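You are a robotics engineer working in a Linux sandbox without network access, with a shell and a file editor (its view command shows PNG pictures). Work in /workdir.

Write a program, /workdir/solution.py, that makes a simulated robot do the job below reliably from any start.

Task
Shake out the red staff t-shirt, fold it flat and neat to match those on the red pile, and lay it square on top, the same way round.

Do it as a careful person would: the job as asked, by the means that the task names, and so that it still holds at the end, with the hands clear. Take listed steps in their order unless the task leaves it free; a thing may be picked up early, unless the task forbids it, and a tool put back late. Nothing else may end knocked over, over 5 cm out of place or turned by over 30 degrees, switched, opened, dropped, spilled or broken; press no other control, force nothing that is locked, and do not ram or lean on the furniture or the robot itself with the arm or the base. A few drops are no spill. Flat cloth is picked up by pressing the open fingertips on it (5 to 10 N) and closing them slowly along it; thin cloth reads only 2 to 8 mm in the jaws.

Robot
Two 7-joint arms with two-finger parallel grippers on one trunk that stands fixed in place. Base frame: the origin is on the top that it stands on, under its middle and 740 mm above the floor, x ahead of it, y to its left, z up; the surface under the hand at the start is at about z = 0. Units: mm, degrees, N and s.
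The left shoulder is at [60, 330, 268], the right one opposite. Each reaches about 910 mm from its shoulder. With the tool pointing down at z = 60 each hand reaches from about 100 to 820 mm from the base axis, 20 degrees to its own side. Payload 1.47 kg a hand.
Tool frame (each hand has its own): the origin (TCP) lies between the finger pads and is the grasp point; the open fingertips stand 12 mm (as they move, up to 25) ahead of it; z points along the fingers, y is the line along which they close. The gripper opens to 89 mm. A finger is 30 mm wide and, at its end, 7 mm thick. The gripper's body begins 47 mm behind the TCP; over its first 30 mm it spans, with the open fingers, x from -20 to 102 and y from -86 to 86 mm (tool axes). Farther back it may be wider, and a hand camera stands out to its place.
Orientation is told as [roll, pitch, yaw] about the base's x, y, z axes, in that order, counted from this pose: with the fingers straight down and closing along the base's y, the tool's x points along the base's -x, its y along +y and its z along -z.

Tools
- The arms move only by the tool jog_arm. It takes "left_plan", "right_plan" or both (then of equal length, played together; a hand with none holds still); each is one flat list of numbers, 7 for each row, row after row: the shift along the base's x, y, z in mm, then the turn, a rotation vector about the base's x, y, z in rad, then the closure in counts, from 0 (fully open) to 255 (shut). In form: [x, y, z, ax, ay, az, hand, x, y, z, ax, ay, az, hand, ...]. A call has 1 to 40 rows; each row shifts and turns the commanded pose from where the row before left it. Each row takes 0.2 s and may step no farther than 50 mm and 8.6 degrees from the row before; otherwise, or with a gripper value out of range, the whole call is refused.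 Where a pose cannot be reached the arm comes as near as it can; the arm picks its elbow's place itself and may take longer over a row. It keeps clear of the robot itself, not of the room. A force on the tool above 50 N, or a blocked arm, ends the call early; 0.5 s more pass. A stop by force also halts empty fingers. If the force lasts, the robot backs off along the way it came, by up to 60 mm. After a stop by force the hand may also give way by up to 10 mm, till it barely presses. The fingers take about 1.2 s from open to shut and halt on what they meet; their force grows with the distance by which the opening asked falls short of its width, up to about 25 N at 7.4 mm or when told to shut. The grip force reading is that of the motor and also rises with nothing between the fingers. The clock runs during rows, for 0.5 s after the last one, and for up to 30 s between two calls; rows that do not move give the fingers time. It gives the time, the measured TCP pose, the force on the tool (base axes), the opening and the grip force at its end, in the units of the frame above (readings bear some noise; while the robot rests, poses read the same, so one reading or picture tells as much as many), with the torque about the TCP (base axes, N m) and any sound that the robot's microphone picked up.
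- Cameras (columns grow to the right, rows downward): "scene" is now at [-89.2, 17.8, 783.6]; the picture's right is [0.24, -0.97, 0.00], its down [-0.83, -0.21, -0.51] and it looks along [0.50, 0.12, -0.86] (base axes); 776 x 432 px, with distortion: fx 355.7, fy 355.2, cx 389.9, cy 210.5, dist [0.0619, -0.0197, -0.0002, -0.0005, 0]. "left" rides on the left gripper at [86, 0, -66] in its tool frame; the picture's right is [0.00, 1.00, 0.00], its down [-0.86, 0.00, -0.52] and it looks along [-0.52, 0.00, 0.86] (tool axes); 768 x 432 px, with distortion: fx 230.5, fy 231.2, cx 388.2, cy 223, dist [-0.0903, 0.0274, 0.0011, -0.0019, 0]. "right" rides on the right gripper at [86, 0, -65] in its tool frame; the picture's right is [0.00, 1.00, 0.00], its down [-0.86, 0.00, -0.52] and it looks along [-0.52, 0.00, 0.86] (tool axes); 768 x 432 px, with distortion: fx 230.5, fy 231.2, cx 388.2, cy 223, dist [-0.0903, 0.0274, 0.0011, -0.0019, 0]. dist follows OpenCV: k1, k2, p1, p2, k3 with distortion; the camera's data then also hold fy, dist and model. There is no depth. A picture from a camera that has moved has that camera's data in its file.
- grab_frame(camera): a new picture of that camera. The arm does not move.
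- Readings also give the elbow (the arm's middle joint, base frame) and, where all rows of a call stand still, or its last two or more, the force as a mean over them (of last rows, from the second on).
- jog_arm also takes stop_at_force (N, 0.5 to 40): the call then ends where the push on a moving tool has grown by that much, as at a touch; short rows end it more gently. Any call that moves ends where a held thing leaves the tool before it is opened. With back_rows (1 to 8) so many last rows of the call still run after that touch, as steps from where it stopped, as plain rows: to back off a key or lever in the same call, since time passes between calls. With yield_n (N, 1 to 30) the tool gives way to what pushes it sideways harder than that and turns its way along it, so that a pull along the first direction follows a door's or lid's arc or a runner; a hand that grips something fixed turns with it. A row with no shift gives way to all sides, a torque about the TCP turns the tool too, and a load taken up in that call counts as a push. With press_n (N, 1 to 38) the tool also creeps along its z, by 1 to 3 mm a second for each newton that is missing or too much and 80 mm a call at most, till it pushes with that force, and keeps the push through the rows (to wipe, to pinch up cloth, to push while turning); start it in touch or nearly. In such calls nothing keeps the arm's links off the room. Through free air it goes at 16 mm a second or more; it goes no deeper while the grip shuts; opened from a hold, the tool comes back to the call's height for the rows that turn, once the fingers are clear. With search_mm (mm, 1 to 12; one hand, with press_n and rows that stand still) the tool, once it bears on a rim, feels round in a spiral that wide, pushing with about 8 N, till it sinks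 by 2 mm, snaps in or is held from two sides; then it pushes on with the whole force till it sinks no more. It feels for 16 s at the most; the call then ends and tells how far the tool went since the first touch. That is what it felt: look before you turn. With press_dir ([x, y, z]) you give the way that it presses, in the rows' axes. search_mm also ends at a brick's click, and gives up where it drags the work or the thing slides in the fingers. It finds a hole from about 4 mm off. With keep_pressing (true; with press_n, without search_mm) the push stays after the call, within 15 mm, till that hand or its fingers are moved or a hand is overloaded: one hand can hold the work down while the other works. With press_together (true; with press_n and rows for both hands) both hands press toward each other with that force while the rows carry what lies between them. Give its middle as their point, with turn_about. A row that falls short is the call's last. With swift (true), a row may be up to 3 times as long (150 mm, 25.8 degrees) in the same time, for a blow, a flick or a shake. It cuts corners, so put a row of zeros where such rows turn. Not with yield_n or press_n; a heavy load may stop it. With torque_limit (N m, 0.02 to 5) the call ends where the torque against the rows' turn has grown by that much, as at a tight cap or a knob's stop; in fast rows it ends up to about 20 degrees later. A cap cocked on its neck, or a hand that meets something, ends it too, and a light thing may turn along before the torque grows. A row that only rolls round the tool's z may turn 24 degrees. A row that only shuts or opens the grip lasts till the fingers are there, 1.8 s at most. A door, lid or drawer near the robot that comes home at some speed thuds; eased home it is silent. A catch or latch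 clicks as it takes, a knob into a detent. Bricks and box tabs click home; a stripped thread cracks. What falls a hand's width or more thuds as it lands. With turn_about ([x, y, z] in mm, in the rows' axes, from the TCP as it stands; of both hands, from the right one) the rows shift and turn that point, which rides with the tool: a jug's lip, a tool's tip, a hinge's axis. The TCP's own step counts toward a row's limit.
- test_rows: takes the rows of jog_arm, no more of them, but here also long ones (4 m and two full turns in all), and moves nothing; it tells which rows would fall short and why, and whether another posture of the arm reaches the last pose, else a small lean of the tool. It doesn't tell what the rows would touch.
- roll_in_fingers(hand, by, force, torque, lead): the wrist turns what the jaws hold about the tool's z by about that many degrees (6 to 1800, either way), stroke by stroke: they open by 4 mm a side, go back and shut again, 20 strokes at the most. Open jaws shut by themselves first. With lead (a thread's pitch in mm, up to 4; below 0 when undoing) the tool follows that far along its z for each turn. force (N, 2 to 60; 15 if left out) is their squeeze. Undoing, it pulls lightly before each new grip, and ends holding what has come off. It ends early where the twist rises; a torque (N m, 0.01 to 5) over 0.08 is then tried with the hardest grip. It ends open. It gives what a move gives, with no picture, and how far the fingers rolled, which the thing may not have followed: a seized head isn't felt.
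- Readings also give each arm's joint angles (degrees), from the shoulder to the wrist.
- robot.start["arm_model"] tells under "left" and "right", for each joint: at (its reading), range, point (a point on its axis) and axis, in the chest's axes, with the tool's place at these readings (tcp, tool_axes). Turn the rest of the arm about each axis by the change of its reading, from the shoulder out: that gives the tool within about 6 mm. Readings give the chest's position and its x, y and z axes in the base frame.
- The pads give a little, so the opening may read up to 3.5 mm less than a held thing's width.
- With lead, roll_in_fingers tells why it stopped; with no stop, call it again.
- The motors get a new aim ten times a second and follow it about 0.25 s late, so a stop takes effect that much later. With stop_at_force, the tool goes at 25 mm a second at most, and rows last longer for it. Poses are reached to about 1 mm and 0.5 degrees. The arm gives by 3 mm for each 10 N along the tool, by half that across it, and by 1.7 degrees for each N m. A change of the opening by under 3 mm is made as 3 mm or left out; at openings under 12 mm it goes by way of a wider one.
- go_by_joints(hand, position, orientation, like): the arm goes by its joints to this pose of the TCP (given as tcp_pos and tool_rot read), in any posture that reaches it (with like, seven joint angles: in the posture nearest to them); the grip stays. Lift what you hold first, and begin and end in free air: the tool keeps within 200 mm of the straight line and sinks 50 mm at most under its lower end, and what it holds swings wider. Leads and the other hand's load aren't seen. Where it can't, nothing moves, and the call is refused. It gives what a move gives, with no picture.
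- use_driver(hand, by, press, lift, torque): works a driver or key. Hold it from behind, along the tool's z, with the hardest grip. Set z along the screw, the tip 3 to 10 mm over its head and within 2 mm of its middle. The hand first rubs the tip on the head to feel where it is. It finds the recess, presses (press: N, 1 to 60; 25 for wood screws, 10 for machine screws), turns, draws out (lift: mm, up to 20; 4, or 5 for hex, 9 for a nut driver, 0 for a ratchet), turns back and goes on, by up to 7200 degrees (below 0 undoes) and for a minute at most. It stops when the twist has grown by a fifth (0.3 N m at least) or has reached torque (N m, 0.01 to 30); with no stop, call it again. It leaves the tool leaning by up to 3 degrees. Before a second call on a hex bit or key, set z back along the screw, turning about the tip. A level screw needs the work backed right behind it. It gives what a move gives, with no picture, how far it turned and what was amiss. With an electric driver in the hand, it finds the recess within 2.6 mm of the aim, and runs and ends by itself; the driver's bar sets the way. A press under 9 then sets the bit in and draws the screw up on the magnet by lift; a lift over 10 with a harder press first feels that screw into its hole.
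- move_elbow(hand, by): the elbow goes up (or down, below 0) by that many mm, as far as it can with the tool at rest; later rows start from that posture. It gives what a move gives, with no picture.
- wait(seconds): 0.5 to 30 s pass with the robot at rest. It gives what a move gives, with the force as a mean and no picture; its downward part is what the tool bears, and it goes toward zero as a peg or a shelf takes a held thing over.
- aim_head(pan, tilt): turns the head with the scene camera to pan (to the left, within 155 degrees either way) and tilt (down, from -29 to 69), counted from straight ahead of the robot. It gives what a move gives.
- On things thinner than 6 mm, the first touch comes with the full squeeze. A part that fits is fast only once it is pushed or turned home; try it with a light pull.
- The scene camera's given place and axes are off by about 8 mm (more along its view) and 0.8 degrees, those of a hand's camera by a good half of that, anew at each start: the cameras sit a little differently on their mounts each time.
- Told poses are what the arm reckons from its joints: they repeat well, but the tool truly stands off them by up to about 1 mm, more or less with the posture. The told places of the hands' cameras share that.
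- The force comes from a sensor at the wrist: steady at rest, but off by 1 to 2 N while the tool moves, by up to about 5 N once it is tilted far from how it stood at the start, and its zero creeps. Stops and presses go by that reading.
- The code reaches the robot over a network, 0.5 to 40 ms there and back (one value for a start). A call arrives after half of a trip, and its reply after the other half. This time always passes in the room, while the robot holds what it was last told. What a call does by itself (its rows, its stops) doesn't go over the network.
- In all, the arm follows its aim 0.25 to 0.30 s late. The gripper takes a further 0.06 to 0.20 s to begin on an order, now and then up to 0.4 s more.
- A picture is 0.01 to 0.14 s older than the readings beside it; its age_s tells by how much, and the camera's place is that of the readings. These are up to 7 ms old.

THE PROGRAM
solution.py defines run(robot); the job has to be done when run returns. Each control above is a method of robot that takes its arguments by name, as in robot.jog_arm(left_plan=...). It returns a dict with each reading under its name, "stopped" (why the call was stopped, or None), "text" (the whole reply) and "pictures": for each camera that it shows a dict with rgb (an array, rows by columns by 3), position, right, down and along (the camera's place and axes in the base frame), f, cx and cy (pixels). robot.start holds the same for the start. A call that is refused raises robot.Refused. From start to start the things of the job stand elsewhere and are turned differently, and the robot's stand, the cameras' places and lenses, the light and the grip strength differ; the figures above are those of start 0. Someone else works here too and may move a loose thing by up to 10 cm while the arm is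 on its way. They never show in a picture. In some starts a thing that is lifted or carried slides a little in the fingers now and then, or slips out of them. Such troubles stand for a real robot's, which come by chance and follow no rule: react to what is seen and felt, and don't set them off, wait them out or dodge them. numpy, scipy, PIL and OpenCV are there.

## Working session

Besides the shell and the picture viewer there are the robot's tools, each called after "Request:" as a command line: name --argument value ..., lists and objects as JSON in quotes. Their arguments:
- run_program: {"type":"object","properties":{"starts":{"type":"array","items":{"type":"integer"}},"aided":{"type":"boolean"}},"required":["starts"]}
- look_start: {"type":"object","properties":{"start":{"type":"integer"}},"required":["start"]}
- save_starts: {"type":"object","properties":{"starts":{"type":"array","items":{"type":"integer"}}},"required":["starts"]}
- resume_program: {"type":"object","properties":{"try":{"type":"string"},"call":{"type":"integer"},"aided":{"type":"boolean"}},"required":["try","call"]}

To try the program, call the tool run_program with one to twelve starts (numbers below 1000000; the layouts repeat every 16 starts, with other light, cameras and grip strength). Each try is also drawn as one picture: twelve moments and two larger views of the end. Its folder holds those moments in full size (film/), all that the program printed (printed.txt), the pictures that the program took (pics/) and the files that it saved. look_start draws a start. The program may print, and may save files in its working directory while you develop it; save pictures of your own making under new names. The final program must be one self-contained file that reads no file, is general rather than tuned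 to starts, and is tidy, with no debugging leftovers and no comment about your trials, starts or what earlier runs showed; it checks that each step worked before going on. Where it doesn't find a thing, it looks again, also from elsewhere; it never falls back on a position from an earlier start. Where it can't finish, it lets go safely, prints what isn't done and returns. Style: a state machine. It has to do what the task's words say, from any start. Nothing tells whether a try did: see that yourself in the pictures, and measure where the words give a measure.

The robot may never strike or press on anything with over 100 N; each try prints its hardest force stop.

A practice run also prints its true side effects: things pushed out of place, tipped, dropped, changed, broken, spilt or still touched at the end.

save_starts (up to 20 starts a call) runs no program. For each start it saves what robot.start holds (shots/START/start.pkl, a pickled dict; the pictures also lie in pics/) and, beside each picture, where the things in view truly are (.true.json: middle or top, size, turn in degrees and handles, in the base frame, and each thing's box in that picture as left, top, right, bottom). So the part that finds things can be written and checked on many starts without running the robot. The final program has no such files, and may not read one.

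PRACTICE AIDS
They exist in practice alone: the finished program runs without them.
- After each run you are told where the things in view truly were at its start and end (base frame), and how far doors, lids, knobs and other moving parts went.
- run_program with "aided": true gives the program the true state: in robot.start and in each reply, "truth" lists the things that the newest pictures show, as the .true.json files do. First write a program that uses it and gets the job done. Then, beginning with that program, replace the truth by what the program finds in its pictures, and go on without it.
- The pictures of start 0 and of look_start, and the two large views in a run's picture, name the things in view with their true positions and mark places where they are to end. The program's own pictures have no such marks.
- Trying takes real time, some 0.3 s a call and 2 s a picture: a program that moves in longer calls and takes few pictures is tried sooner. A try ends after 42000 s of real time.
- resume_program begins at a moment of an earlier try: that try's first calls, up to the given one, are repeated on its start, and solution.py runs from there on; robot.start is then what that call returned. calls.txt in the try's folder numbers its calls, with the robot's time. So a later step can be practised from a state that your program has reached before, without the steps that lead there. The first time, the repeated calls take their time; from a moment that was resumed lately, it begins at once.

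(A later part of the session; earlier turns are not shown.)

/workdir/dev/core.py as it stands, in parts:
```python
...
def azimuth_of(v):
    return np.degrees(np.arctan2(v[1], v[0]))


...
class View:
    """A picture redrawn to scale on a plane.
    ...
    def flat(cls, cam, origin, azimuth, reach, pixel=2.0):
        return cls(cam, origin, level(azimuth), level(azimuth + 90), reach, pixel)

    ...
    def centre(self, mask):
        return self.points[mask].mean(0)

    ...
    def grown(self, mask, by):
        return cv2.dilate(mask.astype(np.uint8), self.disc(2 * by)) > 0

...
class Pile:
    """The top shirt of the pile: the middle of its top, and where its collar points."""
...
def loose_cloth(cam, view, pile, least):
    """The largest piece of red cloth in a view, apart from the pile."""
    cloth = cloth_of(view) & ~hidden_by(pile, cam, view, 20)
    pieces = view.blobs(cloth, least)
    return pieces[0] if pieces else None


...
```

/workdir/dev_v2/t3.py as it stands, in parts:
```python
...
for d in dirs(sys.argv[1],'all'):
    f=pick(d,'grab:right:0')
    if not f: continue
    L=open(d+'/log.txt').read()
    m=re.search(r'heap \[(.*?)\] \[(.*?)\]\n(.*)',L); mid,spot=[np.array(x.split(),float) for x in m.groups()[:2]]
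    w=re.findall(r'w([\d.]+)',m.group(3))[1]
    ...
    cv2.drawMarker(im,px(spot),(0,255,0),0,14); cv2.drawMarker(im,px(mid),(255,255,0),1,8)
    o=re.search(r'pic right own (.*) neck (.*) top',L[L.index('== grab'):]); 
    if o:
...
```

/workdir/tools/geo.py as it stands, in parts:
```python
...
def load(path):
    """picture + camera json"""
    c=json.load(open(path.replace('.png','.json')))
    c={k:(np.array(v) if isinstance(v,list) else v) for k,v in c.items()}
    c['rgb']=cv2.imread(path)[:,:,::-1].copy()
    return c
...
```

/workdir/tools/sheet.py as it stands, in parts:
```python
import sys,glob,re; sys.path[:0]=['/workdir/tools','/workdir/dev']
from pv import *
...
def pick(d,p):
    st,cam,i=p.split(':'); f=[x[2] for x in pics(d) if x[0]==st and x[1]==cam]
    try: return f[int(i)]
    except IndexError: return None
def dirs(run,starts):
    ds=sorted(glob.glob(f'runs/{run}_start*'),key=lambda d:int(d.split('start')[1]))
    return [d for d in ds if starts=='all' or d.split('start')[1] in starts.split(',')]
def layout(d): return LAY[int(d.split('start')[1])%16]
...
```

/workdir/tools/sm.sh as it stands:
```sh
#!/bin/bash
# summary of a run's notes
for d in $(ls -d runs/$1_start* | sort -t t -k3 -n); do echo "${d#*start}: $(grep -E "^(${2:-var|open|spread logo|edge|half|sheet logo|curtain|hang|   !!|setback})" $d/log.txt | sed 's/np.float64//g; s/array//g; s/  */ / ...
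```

View /workdir/viz/a.png

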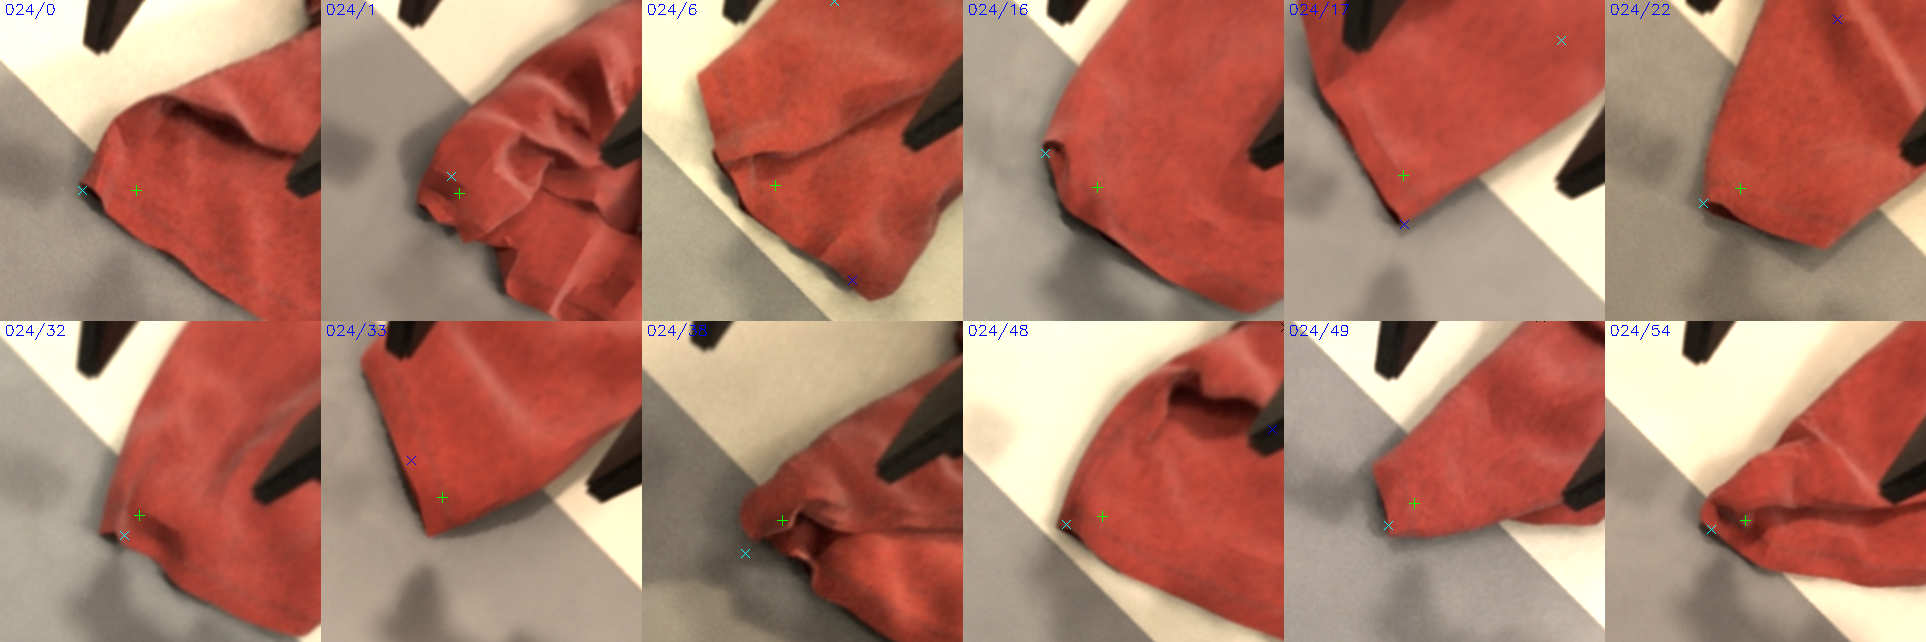

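View /workdir/viz/b.png

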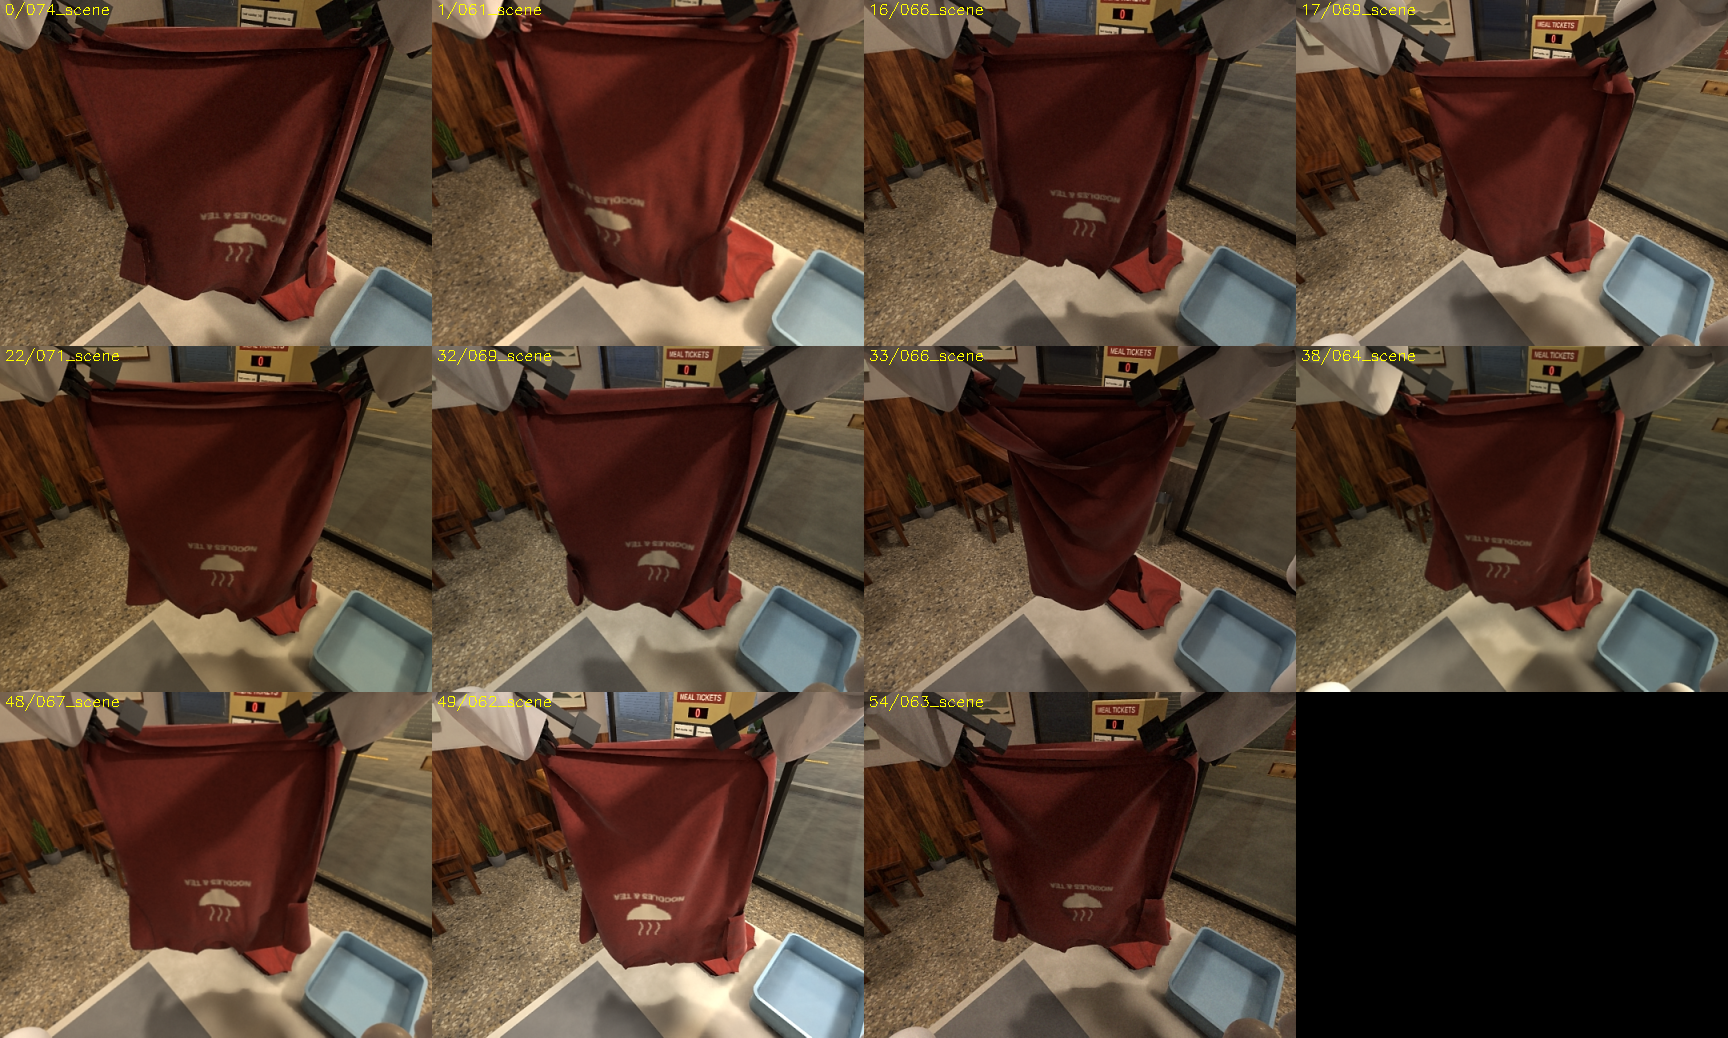

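```bash
cd /workdir && for s in 49 54; do echo "-- $s"; sed -n '/^edge/,/^Traceback/p' runs/024_start$s/log.txt | cut -c1-175; done; grep -h '^follow' runs/024_start{0,16,22}/log.txt | cut -c1-90 | tr '\n' ';'; python tools/sheet.py viz/c.png 5 55 0.8 240,250,20 024 0,16,22,32,38,48 fold_in_half:right:0 fold_sides:right:0 fold_sides:right:1 inspect:right:0 inspect:right:1
```

```text
-- 49
edge 173
jog t=116.4 L[440, 28, 27][0, 0, 136] F[1.0, 0.1, 4.7] w51.2 R[694, -215, 63][0, 0, -44] F[0.8, -0.8, 3.3] w51.2 
jog t=117.8 L[440, 28, 27][0, 1, 136] F[0.0, 0.6, 6.0] w51.2 R[694, -215, 63][0, 0, -44] F[1.1, -0.2, 5.8] w51.7 
jog t=120.5 L[441, 28, 29][0, 1, 136] F[-0.1, 0.2, 6.6] w4.4 R[694, -213, 65][0, 0, -44] F[2.9, 1.5, 5.8] w0.0 
jog t=123.6 L[440, 29, 126][0, 0, 136] F[0.4, 0.0, 0.2] w51.2 R[692, -216, 161][-1, 0, -44] F[0.2, -0.6, -0.3] w50.8 
Traceback (most recent call last):
-- 54
edge 215
jog t=110.8 L[388, 99, 26][0, 0, 136] F[-0.6, 0.6, 3.9] w50.7 R[664, -178, 64][0, 0, -45] F[0.0, -0.4, 5.3] w51.3 
jog t=112.2 L[388, 99, 26][0, 1, 136] F[0.0, 0.6, 4.7] w50.7 R[665, -177, 63][0, 0, -45] F[0.6, -0.5, 5.4] w51.3 
jog t=118.0 L[389, 99, 28][0, 0, 135] F[-0.1, -0.7, 5.8] w3.9 R[665, -176, 66][0, 0, -45] F[1.0, 1.7, 6.3] w2.4 
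jog t=119.9 L[339, 41, 260][0, 0, 135] F[0.1, -0.2, -0.5] w3.9 R[618, -238, 261][0, -1, -44] F[-0.1, -0.1, 0.2] w0.0 stopped in row 7 (right hand): the held thing left the too
Traceback (most recent call last):
follow (array([-0., -0.,  0.]), 1.3, -2, 2);follow (array([-1.,  1.,  0.]), 1.1, -1, -1);follow (array([-1.,  1.,  0.]), 1.7, -1, 1);follow (array([ 0., -0.,  0.]), -0.2, 0, -2);follow (array([-1.,  1.,  0.]), 0.2, 0, 0);follow (array([-1.,  1.,  0.]), -0.3, 0, -1);follow (array([0., 0., 0.]), -0.1, 0, 0);follow (array([-1.,  1.,  0.]), 0.7, 0, 1);follow (array([-1.,  1.,  0.]), 0.8, 1, 2);(2310, 2005, 3)
```

View /workdir/viz/c.png

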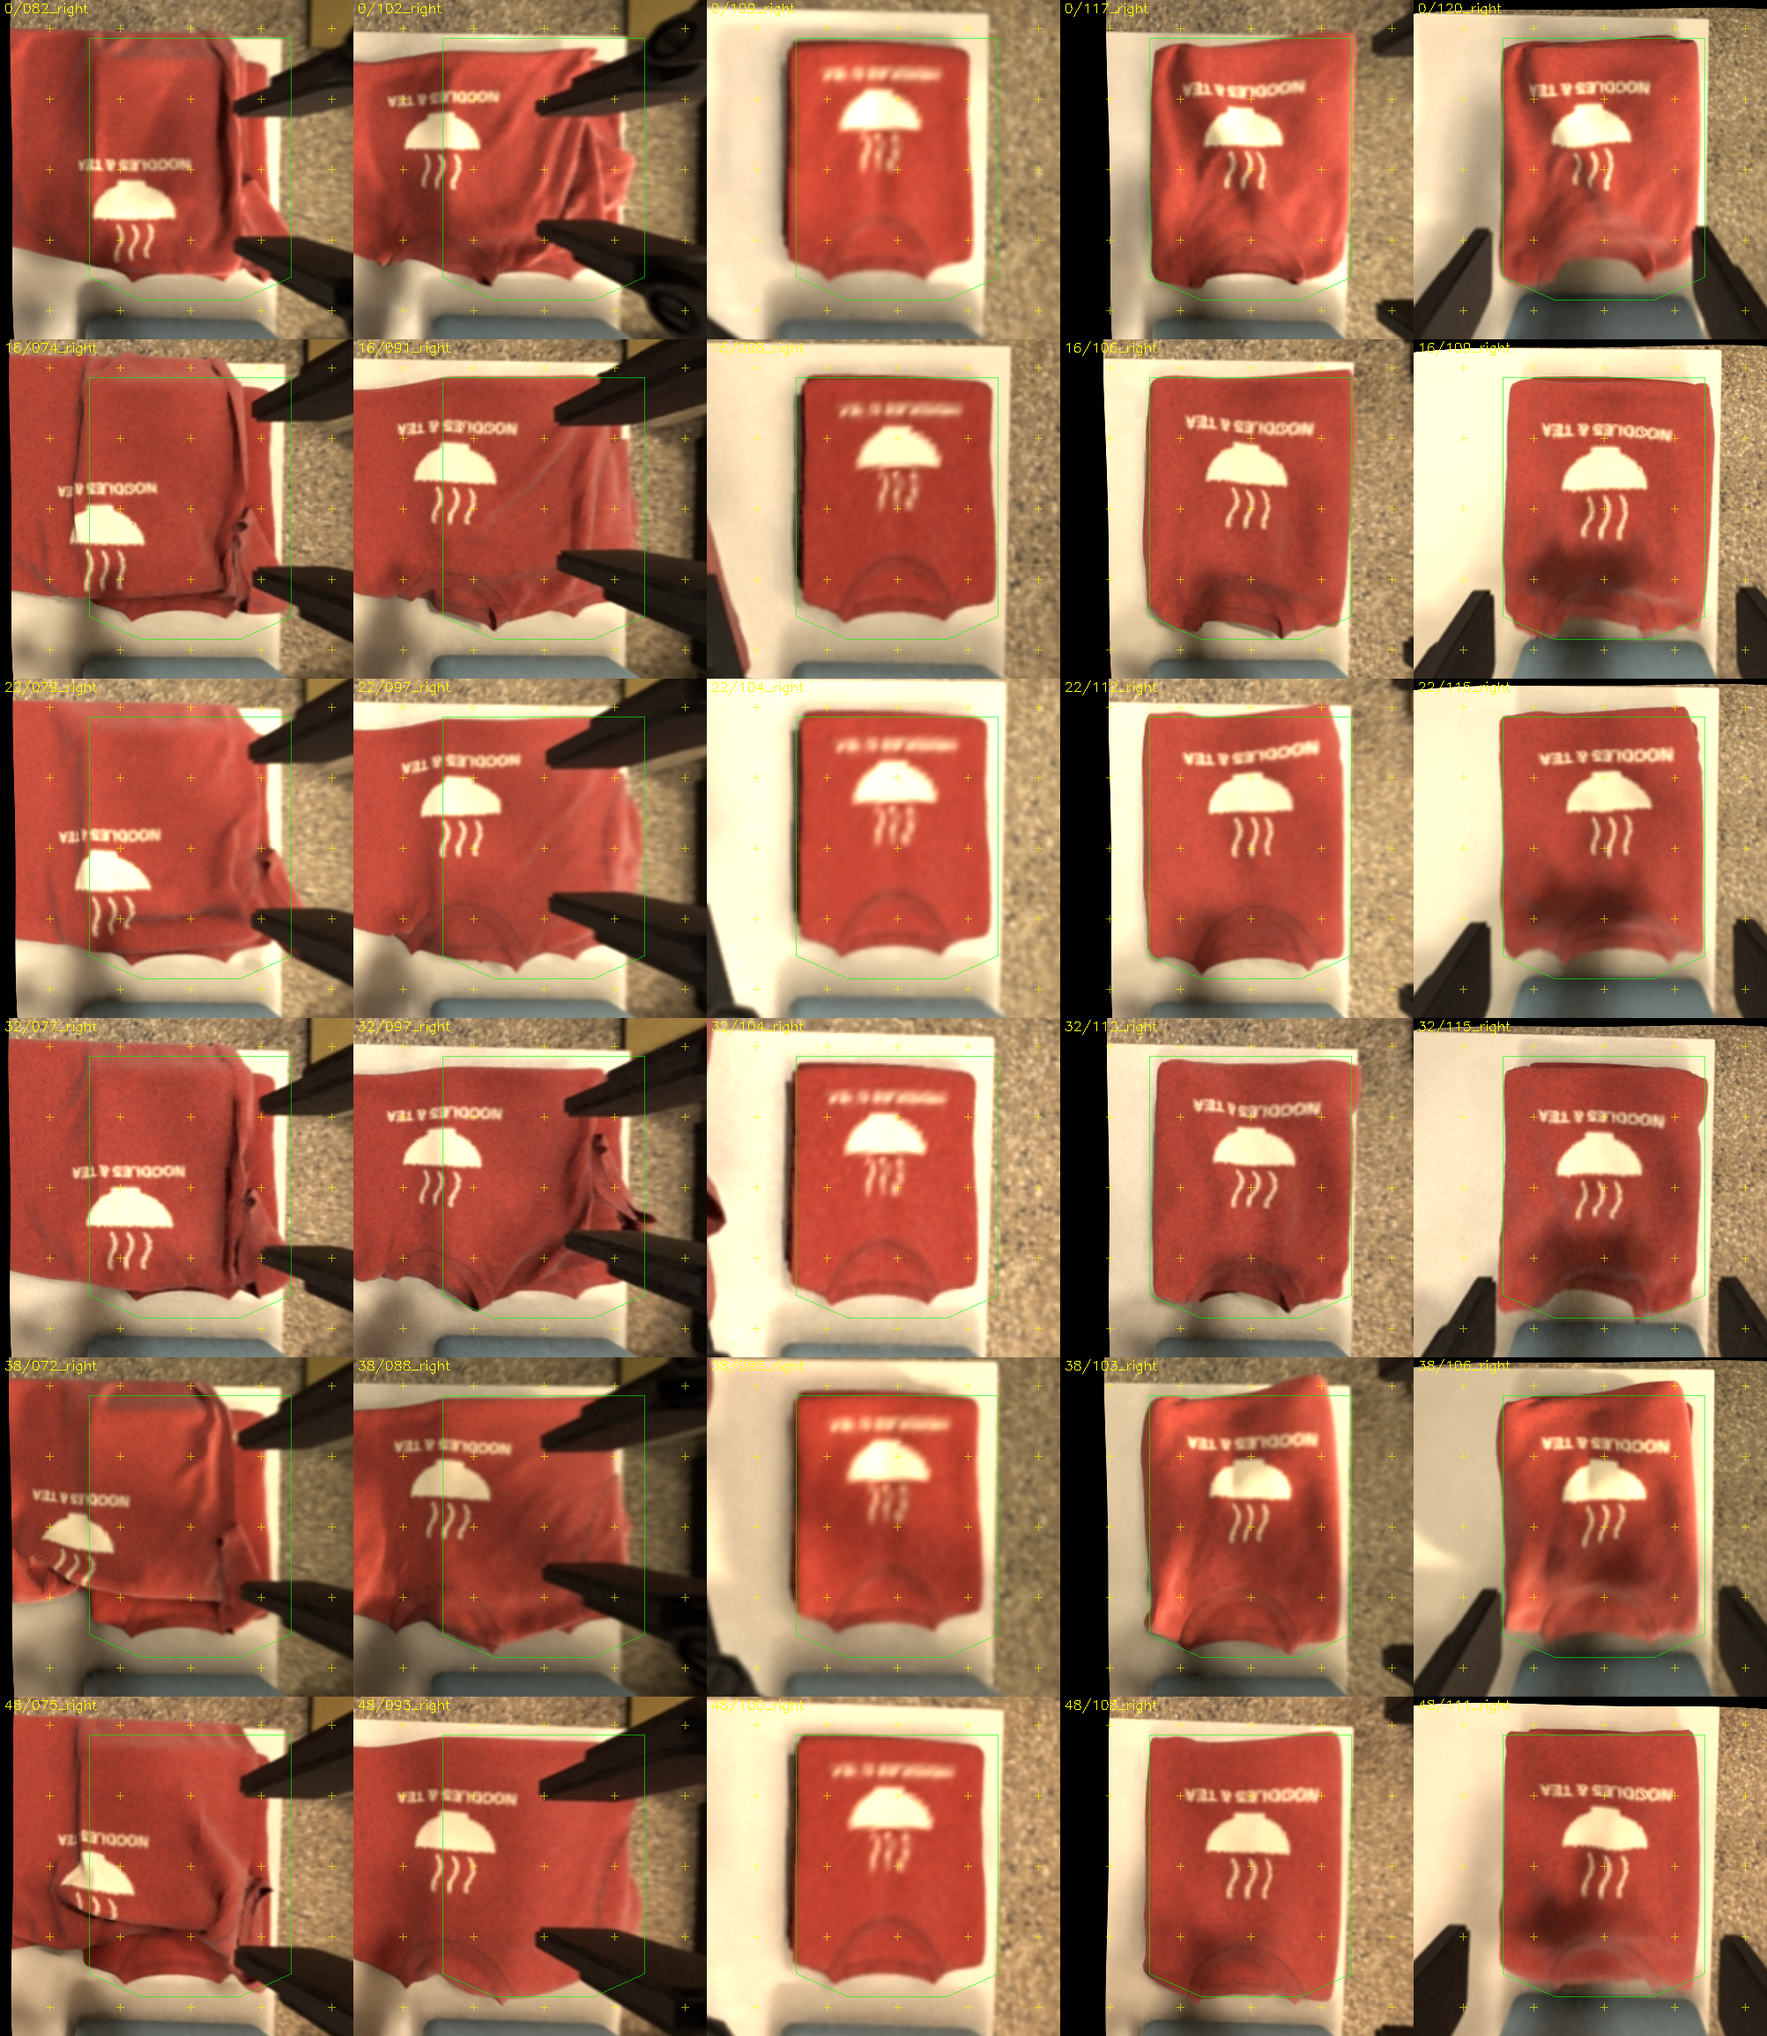

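```bash
cd /workdir
cat > dev/t5.py <<'E'
import sys; sys.path[:0]=['/workdir/tools','/workdir/dev']
from sheet import *
rows=[]
for run in ('022','023','024'):
  for d in dirs(run,'all'):
    L=open(d+'/log.txt').read()
    o=re.search(r'pic right own (.*) neck (.*) top',L[L.index('== grab'):]); own=np.array(eval(o.group(1))); neck=np.array(eval(o.group(2)))
    rot=azimuth_of(neck-own[0])-93.7
    P=Pile(vec(*PC[layout(d)],39),226.,350,275,None); cam=load(pick(d,'grab:right:0'))
    v=View.flat(cam,vec(400,0,55),0,(330,520),3.0); heap=loose_cloth(cam,v,P,8000); mid=v.centre(heap); q=v.points[heap]-mid; r=np.linalg.norm(q,axis=1)
    skew=azimuth_of(-(q*r[:,None]**6).sum(0)); far=azimuth_of(-q[r>r.max()-8].mean(0))
    g=np.log(v.rgb[...,0]); e=np.hypot(*np.gradient(cv2.GaussianBlur(g,(0,0),0.8))); inner=~v.grown(~heap,9); w=e[inner]**2
    cre=azimuth_of(-((v.points[inner]-mid)*w[:,None]).sum(0))
    m=re.search(r'heap \[(.*?)\] \[(.*?)\]',L); a,b=[np.array(x.split(),float) for x in m.groups()]
    h=re.search(r'hang \[.*?\] (\d+)',L).group(1)
    rows.append((rot,skew-rot,far-rot,cre-rot,azimuth_of(b-a)-rot,np.linalg.norm(b-a),float(h)))
R=np.array(sorted(rows)); np.set_printoptions(suppress=True,linewidth=200); print(R.round().astype(int).T); print(R.mean(0).round(1),R.std(0).round(1))
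E
python dev/t5.py
```

```text
[[   0    0    0    0    0    0    0    0    2    2    4    4    7   10   10   10   12   12   14   17   18   20   20   20   20   20   20   28   28   33   33   33   33   33   33   33]
 [  78   81   82   84   85   85   81   77   80   81   79   82   81   78   80  103   80   79   84   80   97   82   82   83   84   81   83   79   80   84   86   87  103  108  108  110]
 [  68   69   68   68   68   68   68   69   67   67   68   68   69   68   67   69   67   68   69   68   68   67   67   67   67   67   67   68   68   67   68   68   69   68   68   69]
 [  99   94  120   98   97   98   91   97   97   90  100  105  120  104  104  107   96  134  127  123  112  120  124  129 -198  141  140  148  145 -191 -203 -210   81 -207 -204  146]
 [ 120  120  121  118  120  120  125  120  121  119  118  118  116  109  108  110  109  111  105   98  109   95   94   95   94   95   95   94   94   95   95   95   96   97   96   96]
 [  59   59   61   57   56   58   59   61   58   59   59   59   58   60   60   55   58   56   58   56   53   60   58   60   58   58   60   59   57   59   58   56   57   57   55   55]
 [ 551  542  569  548  563  572  566  575  572  572  593  521  575  581  605  575  578  599  590  593  599  608  611  650  506  623  506  617  623  602  686  587  548  530  611  542]]
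[ 14.8  85.5  67.9  60.4 106.7  57.9 580.2] [ 12.2   9.2   0.7 118.7  11.    1.7  37.2]
```

```bash
cd /workdir && ls && wc -l dev/*.py && cat solution.py
```

```text
dev
dev_v1
dev_v2
pics
runs
shots
solution.py
start0
tools
viz
  126 dev/arms.py
  147 dev/base.py
  804 dev/core.py
   31 dev/exp.py
  358 dev/job.py
    4 dev/mk.py
  173 dev/see.py
   18 dev/t1.py
   11 dev/t2.py
   12 dev/t3.py
   21 dev/t4.py
   17 dev/t5.py
   49 dev/x.py
 1771 total
import sys,os,re
sys.path[:0]=['/workdir/dev','/workdir/tools']
import core
from x import *
core.note=log
def run(robot):
    n=int(re.search(r'start(\d+)',os.getcwd()).group(1))
    core.VAR['turn']=[-40,-80,-120,45][n//16%4]
    core.VAR['openright']=[80,140][n%2]
    log('var',core.VAR)
    j=Job(Spy(robot)); drive(j,j.survey,12)
```

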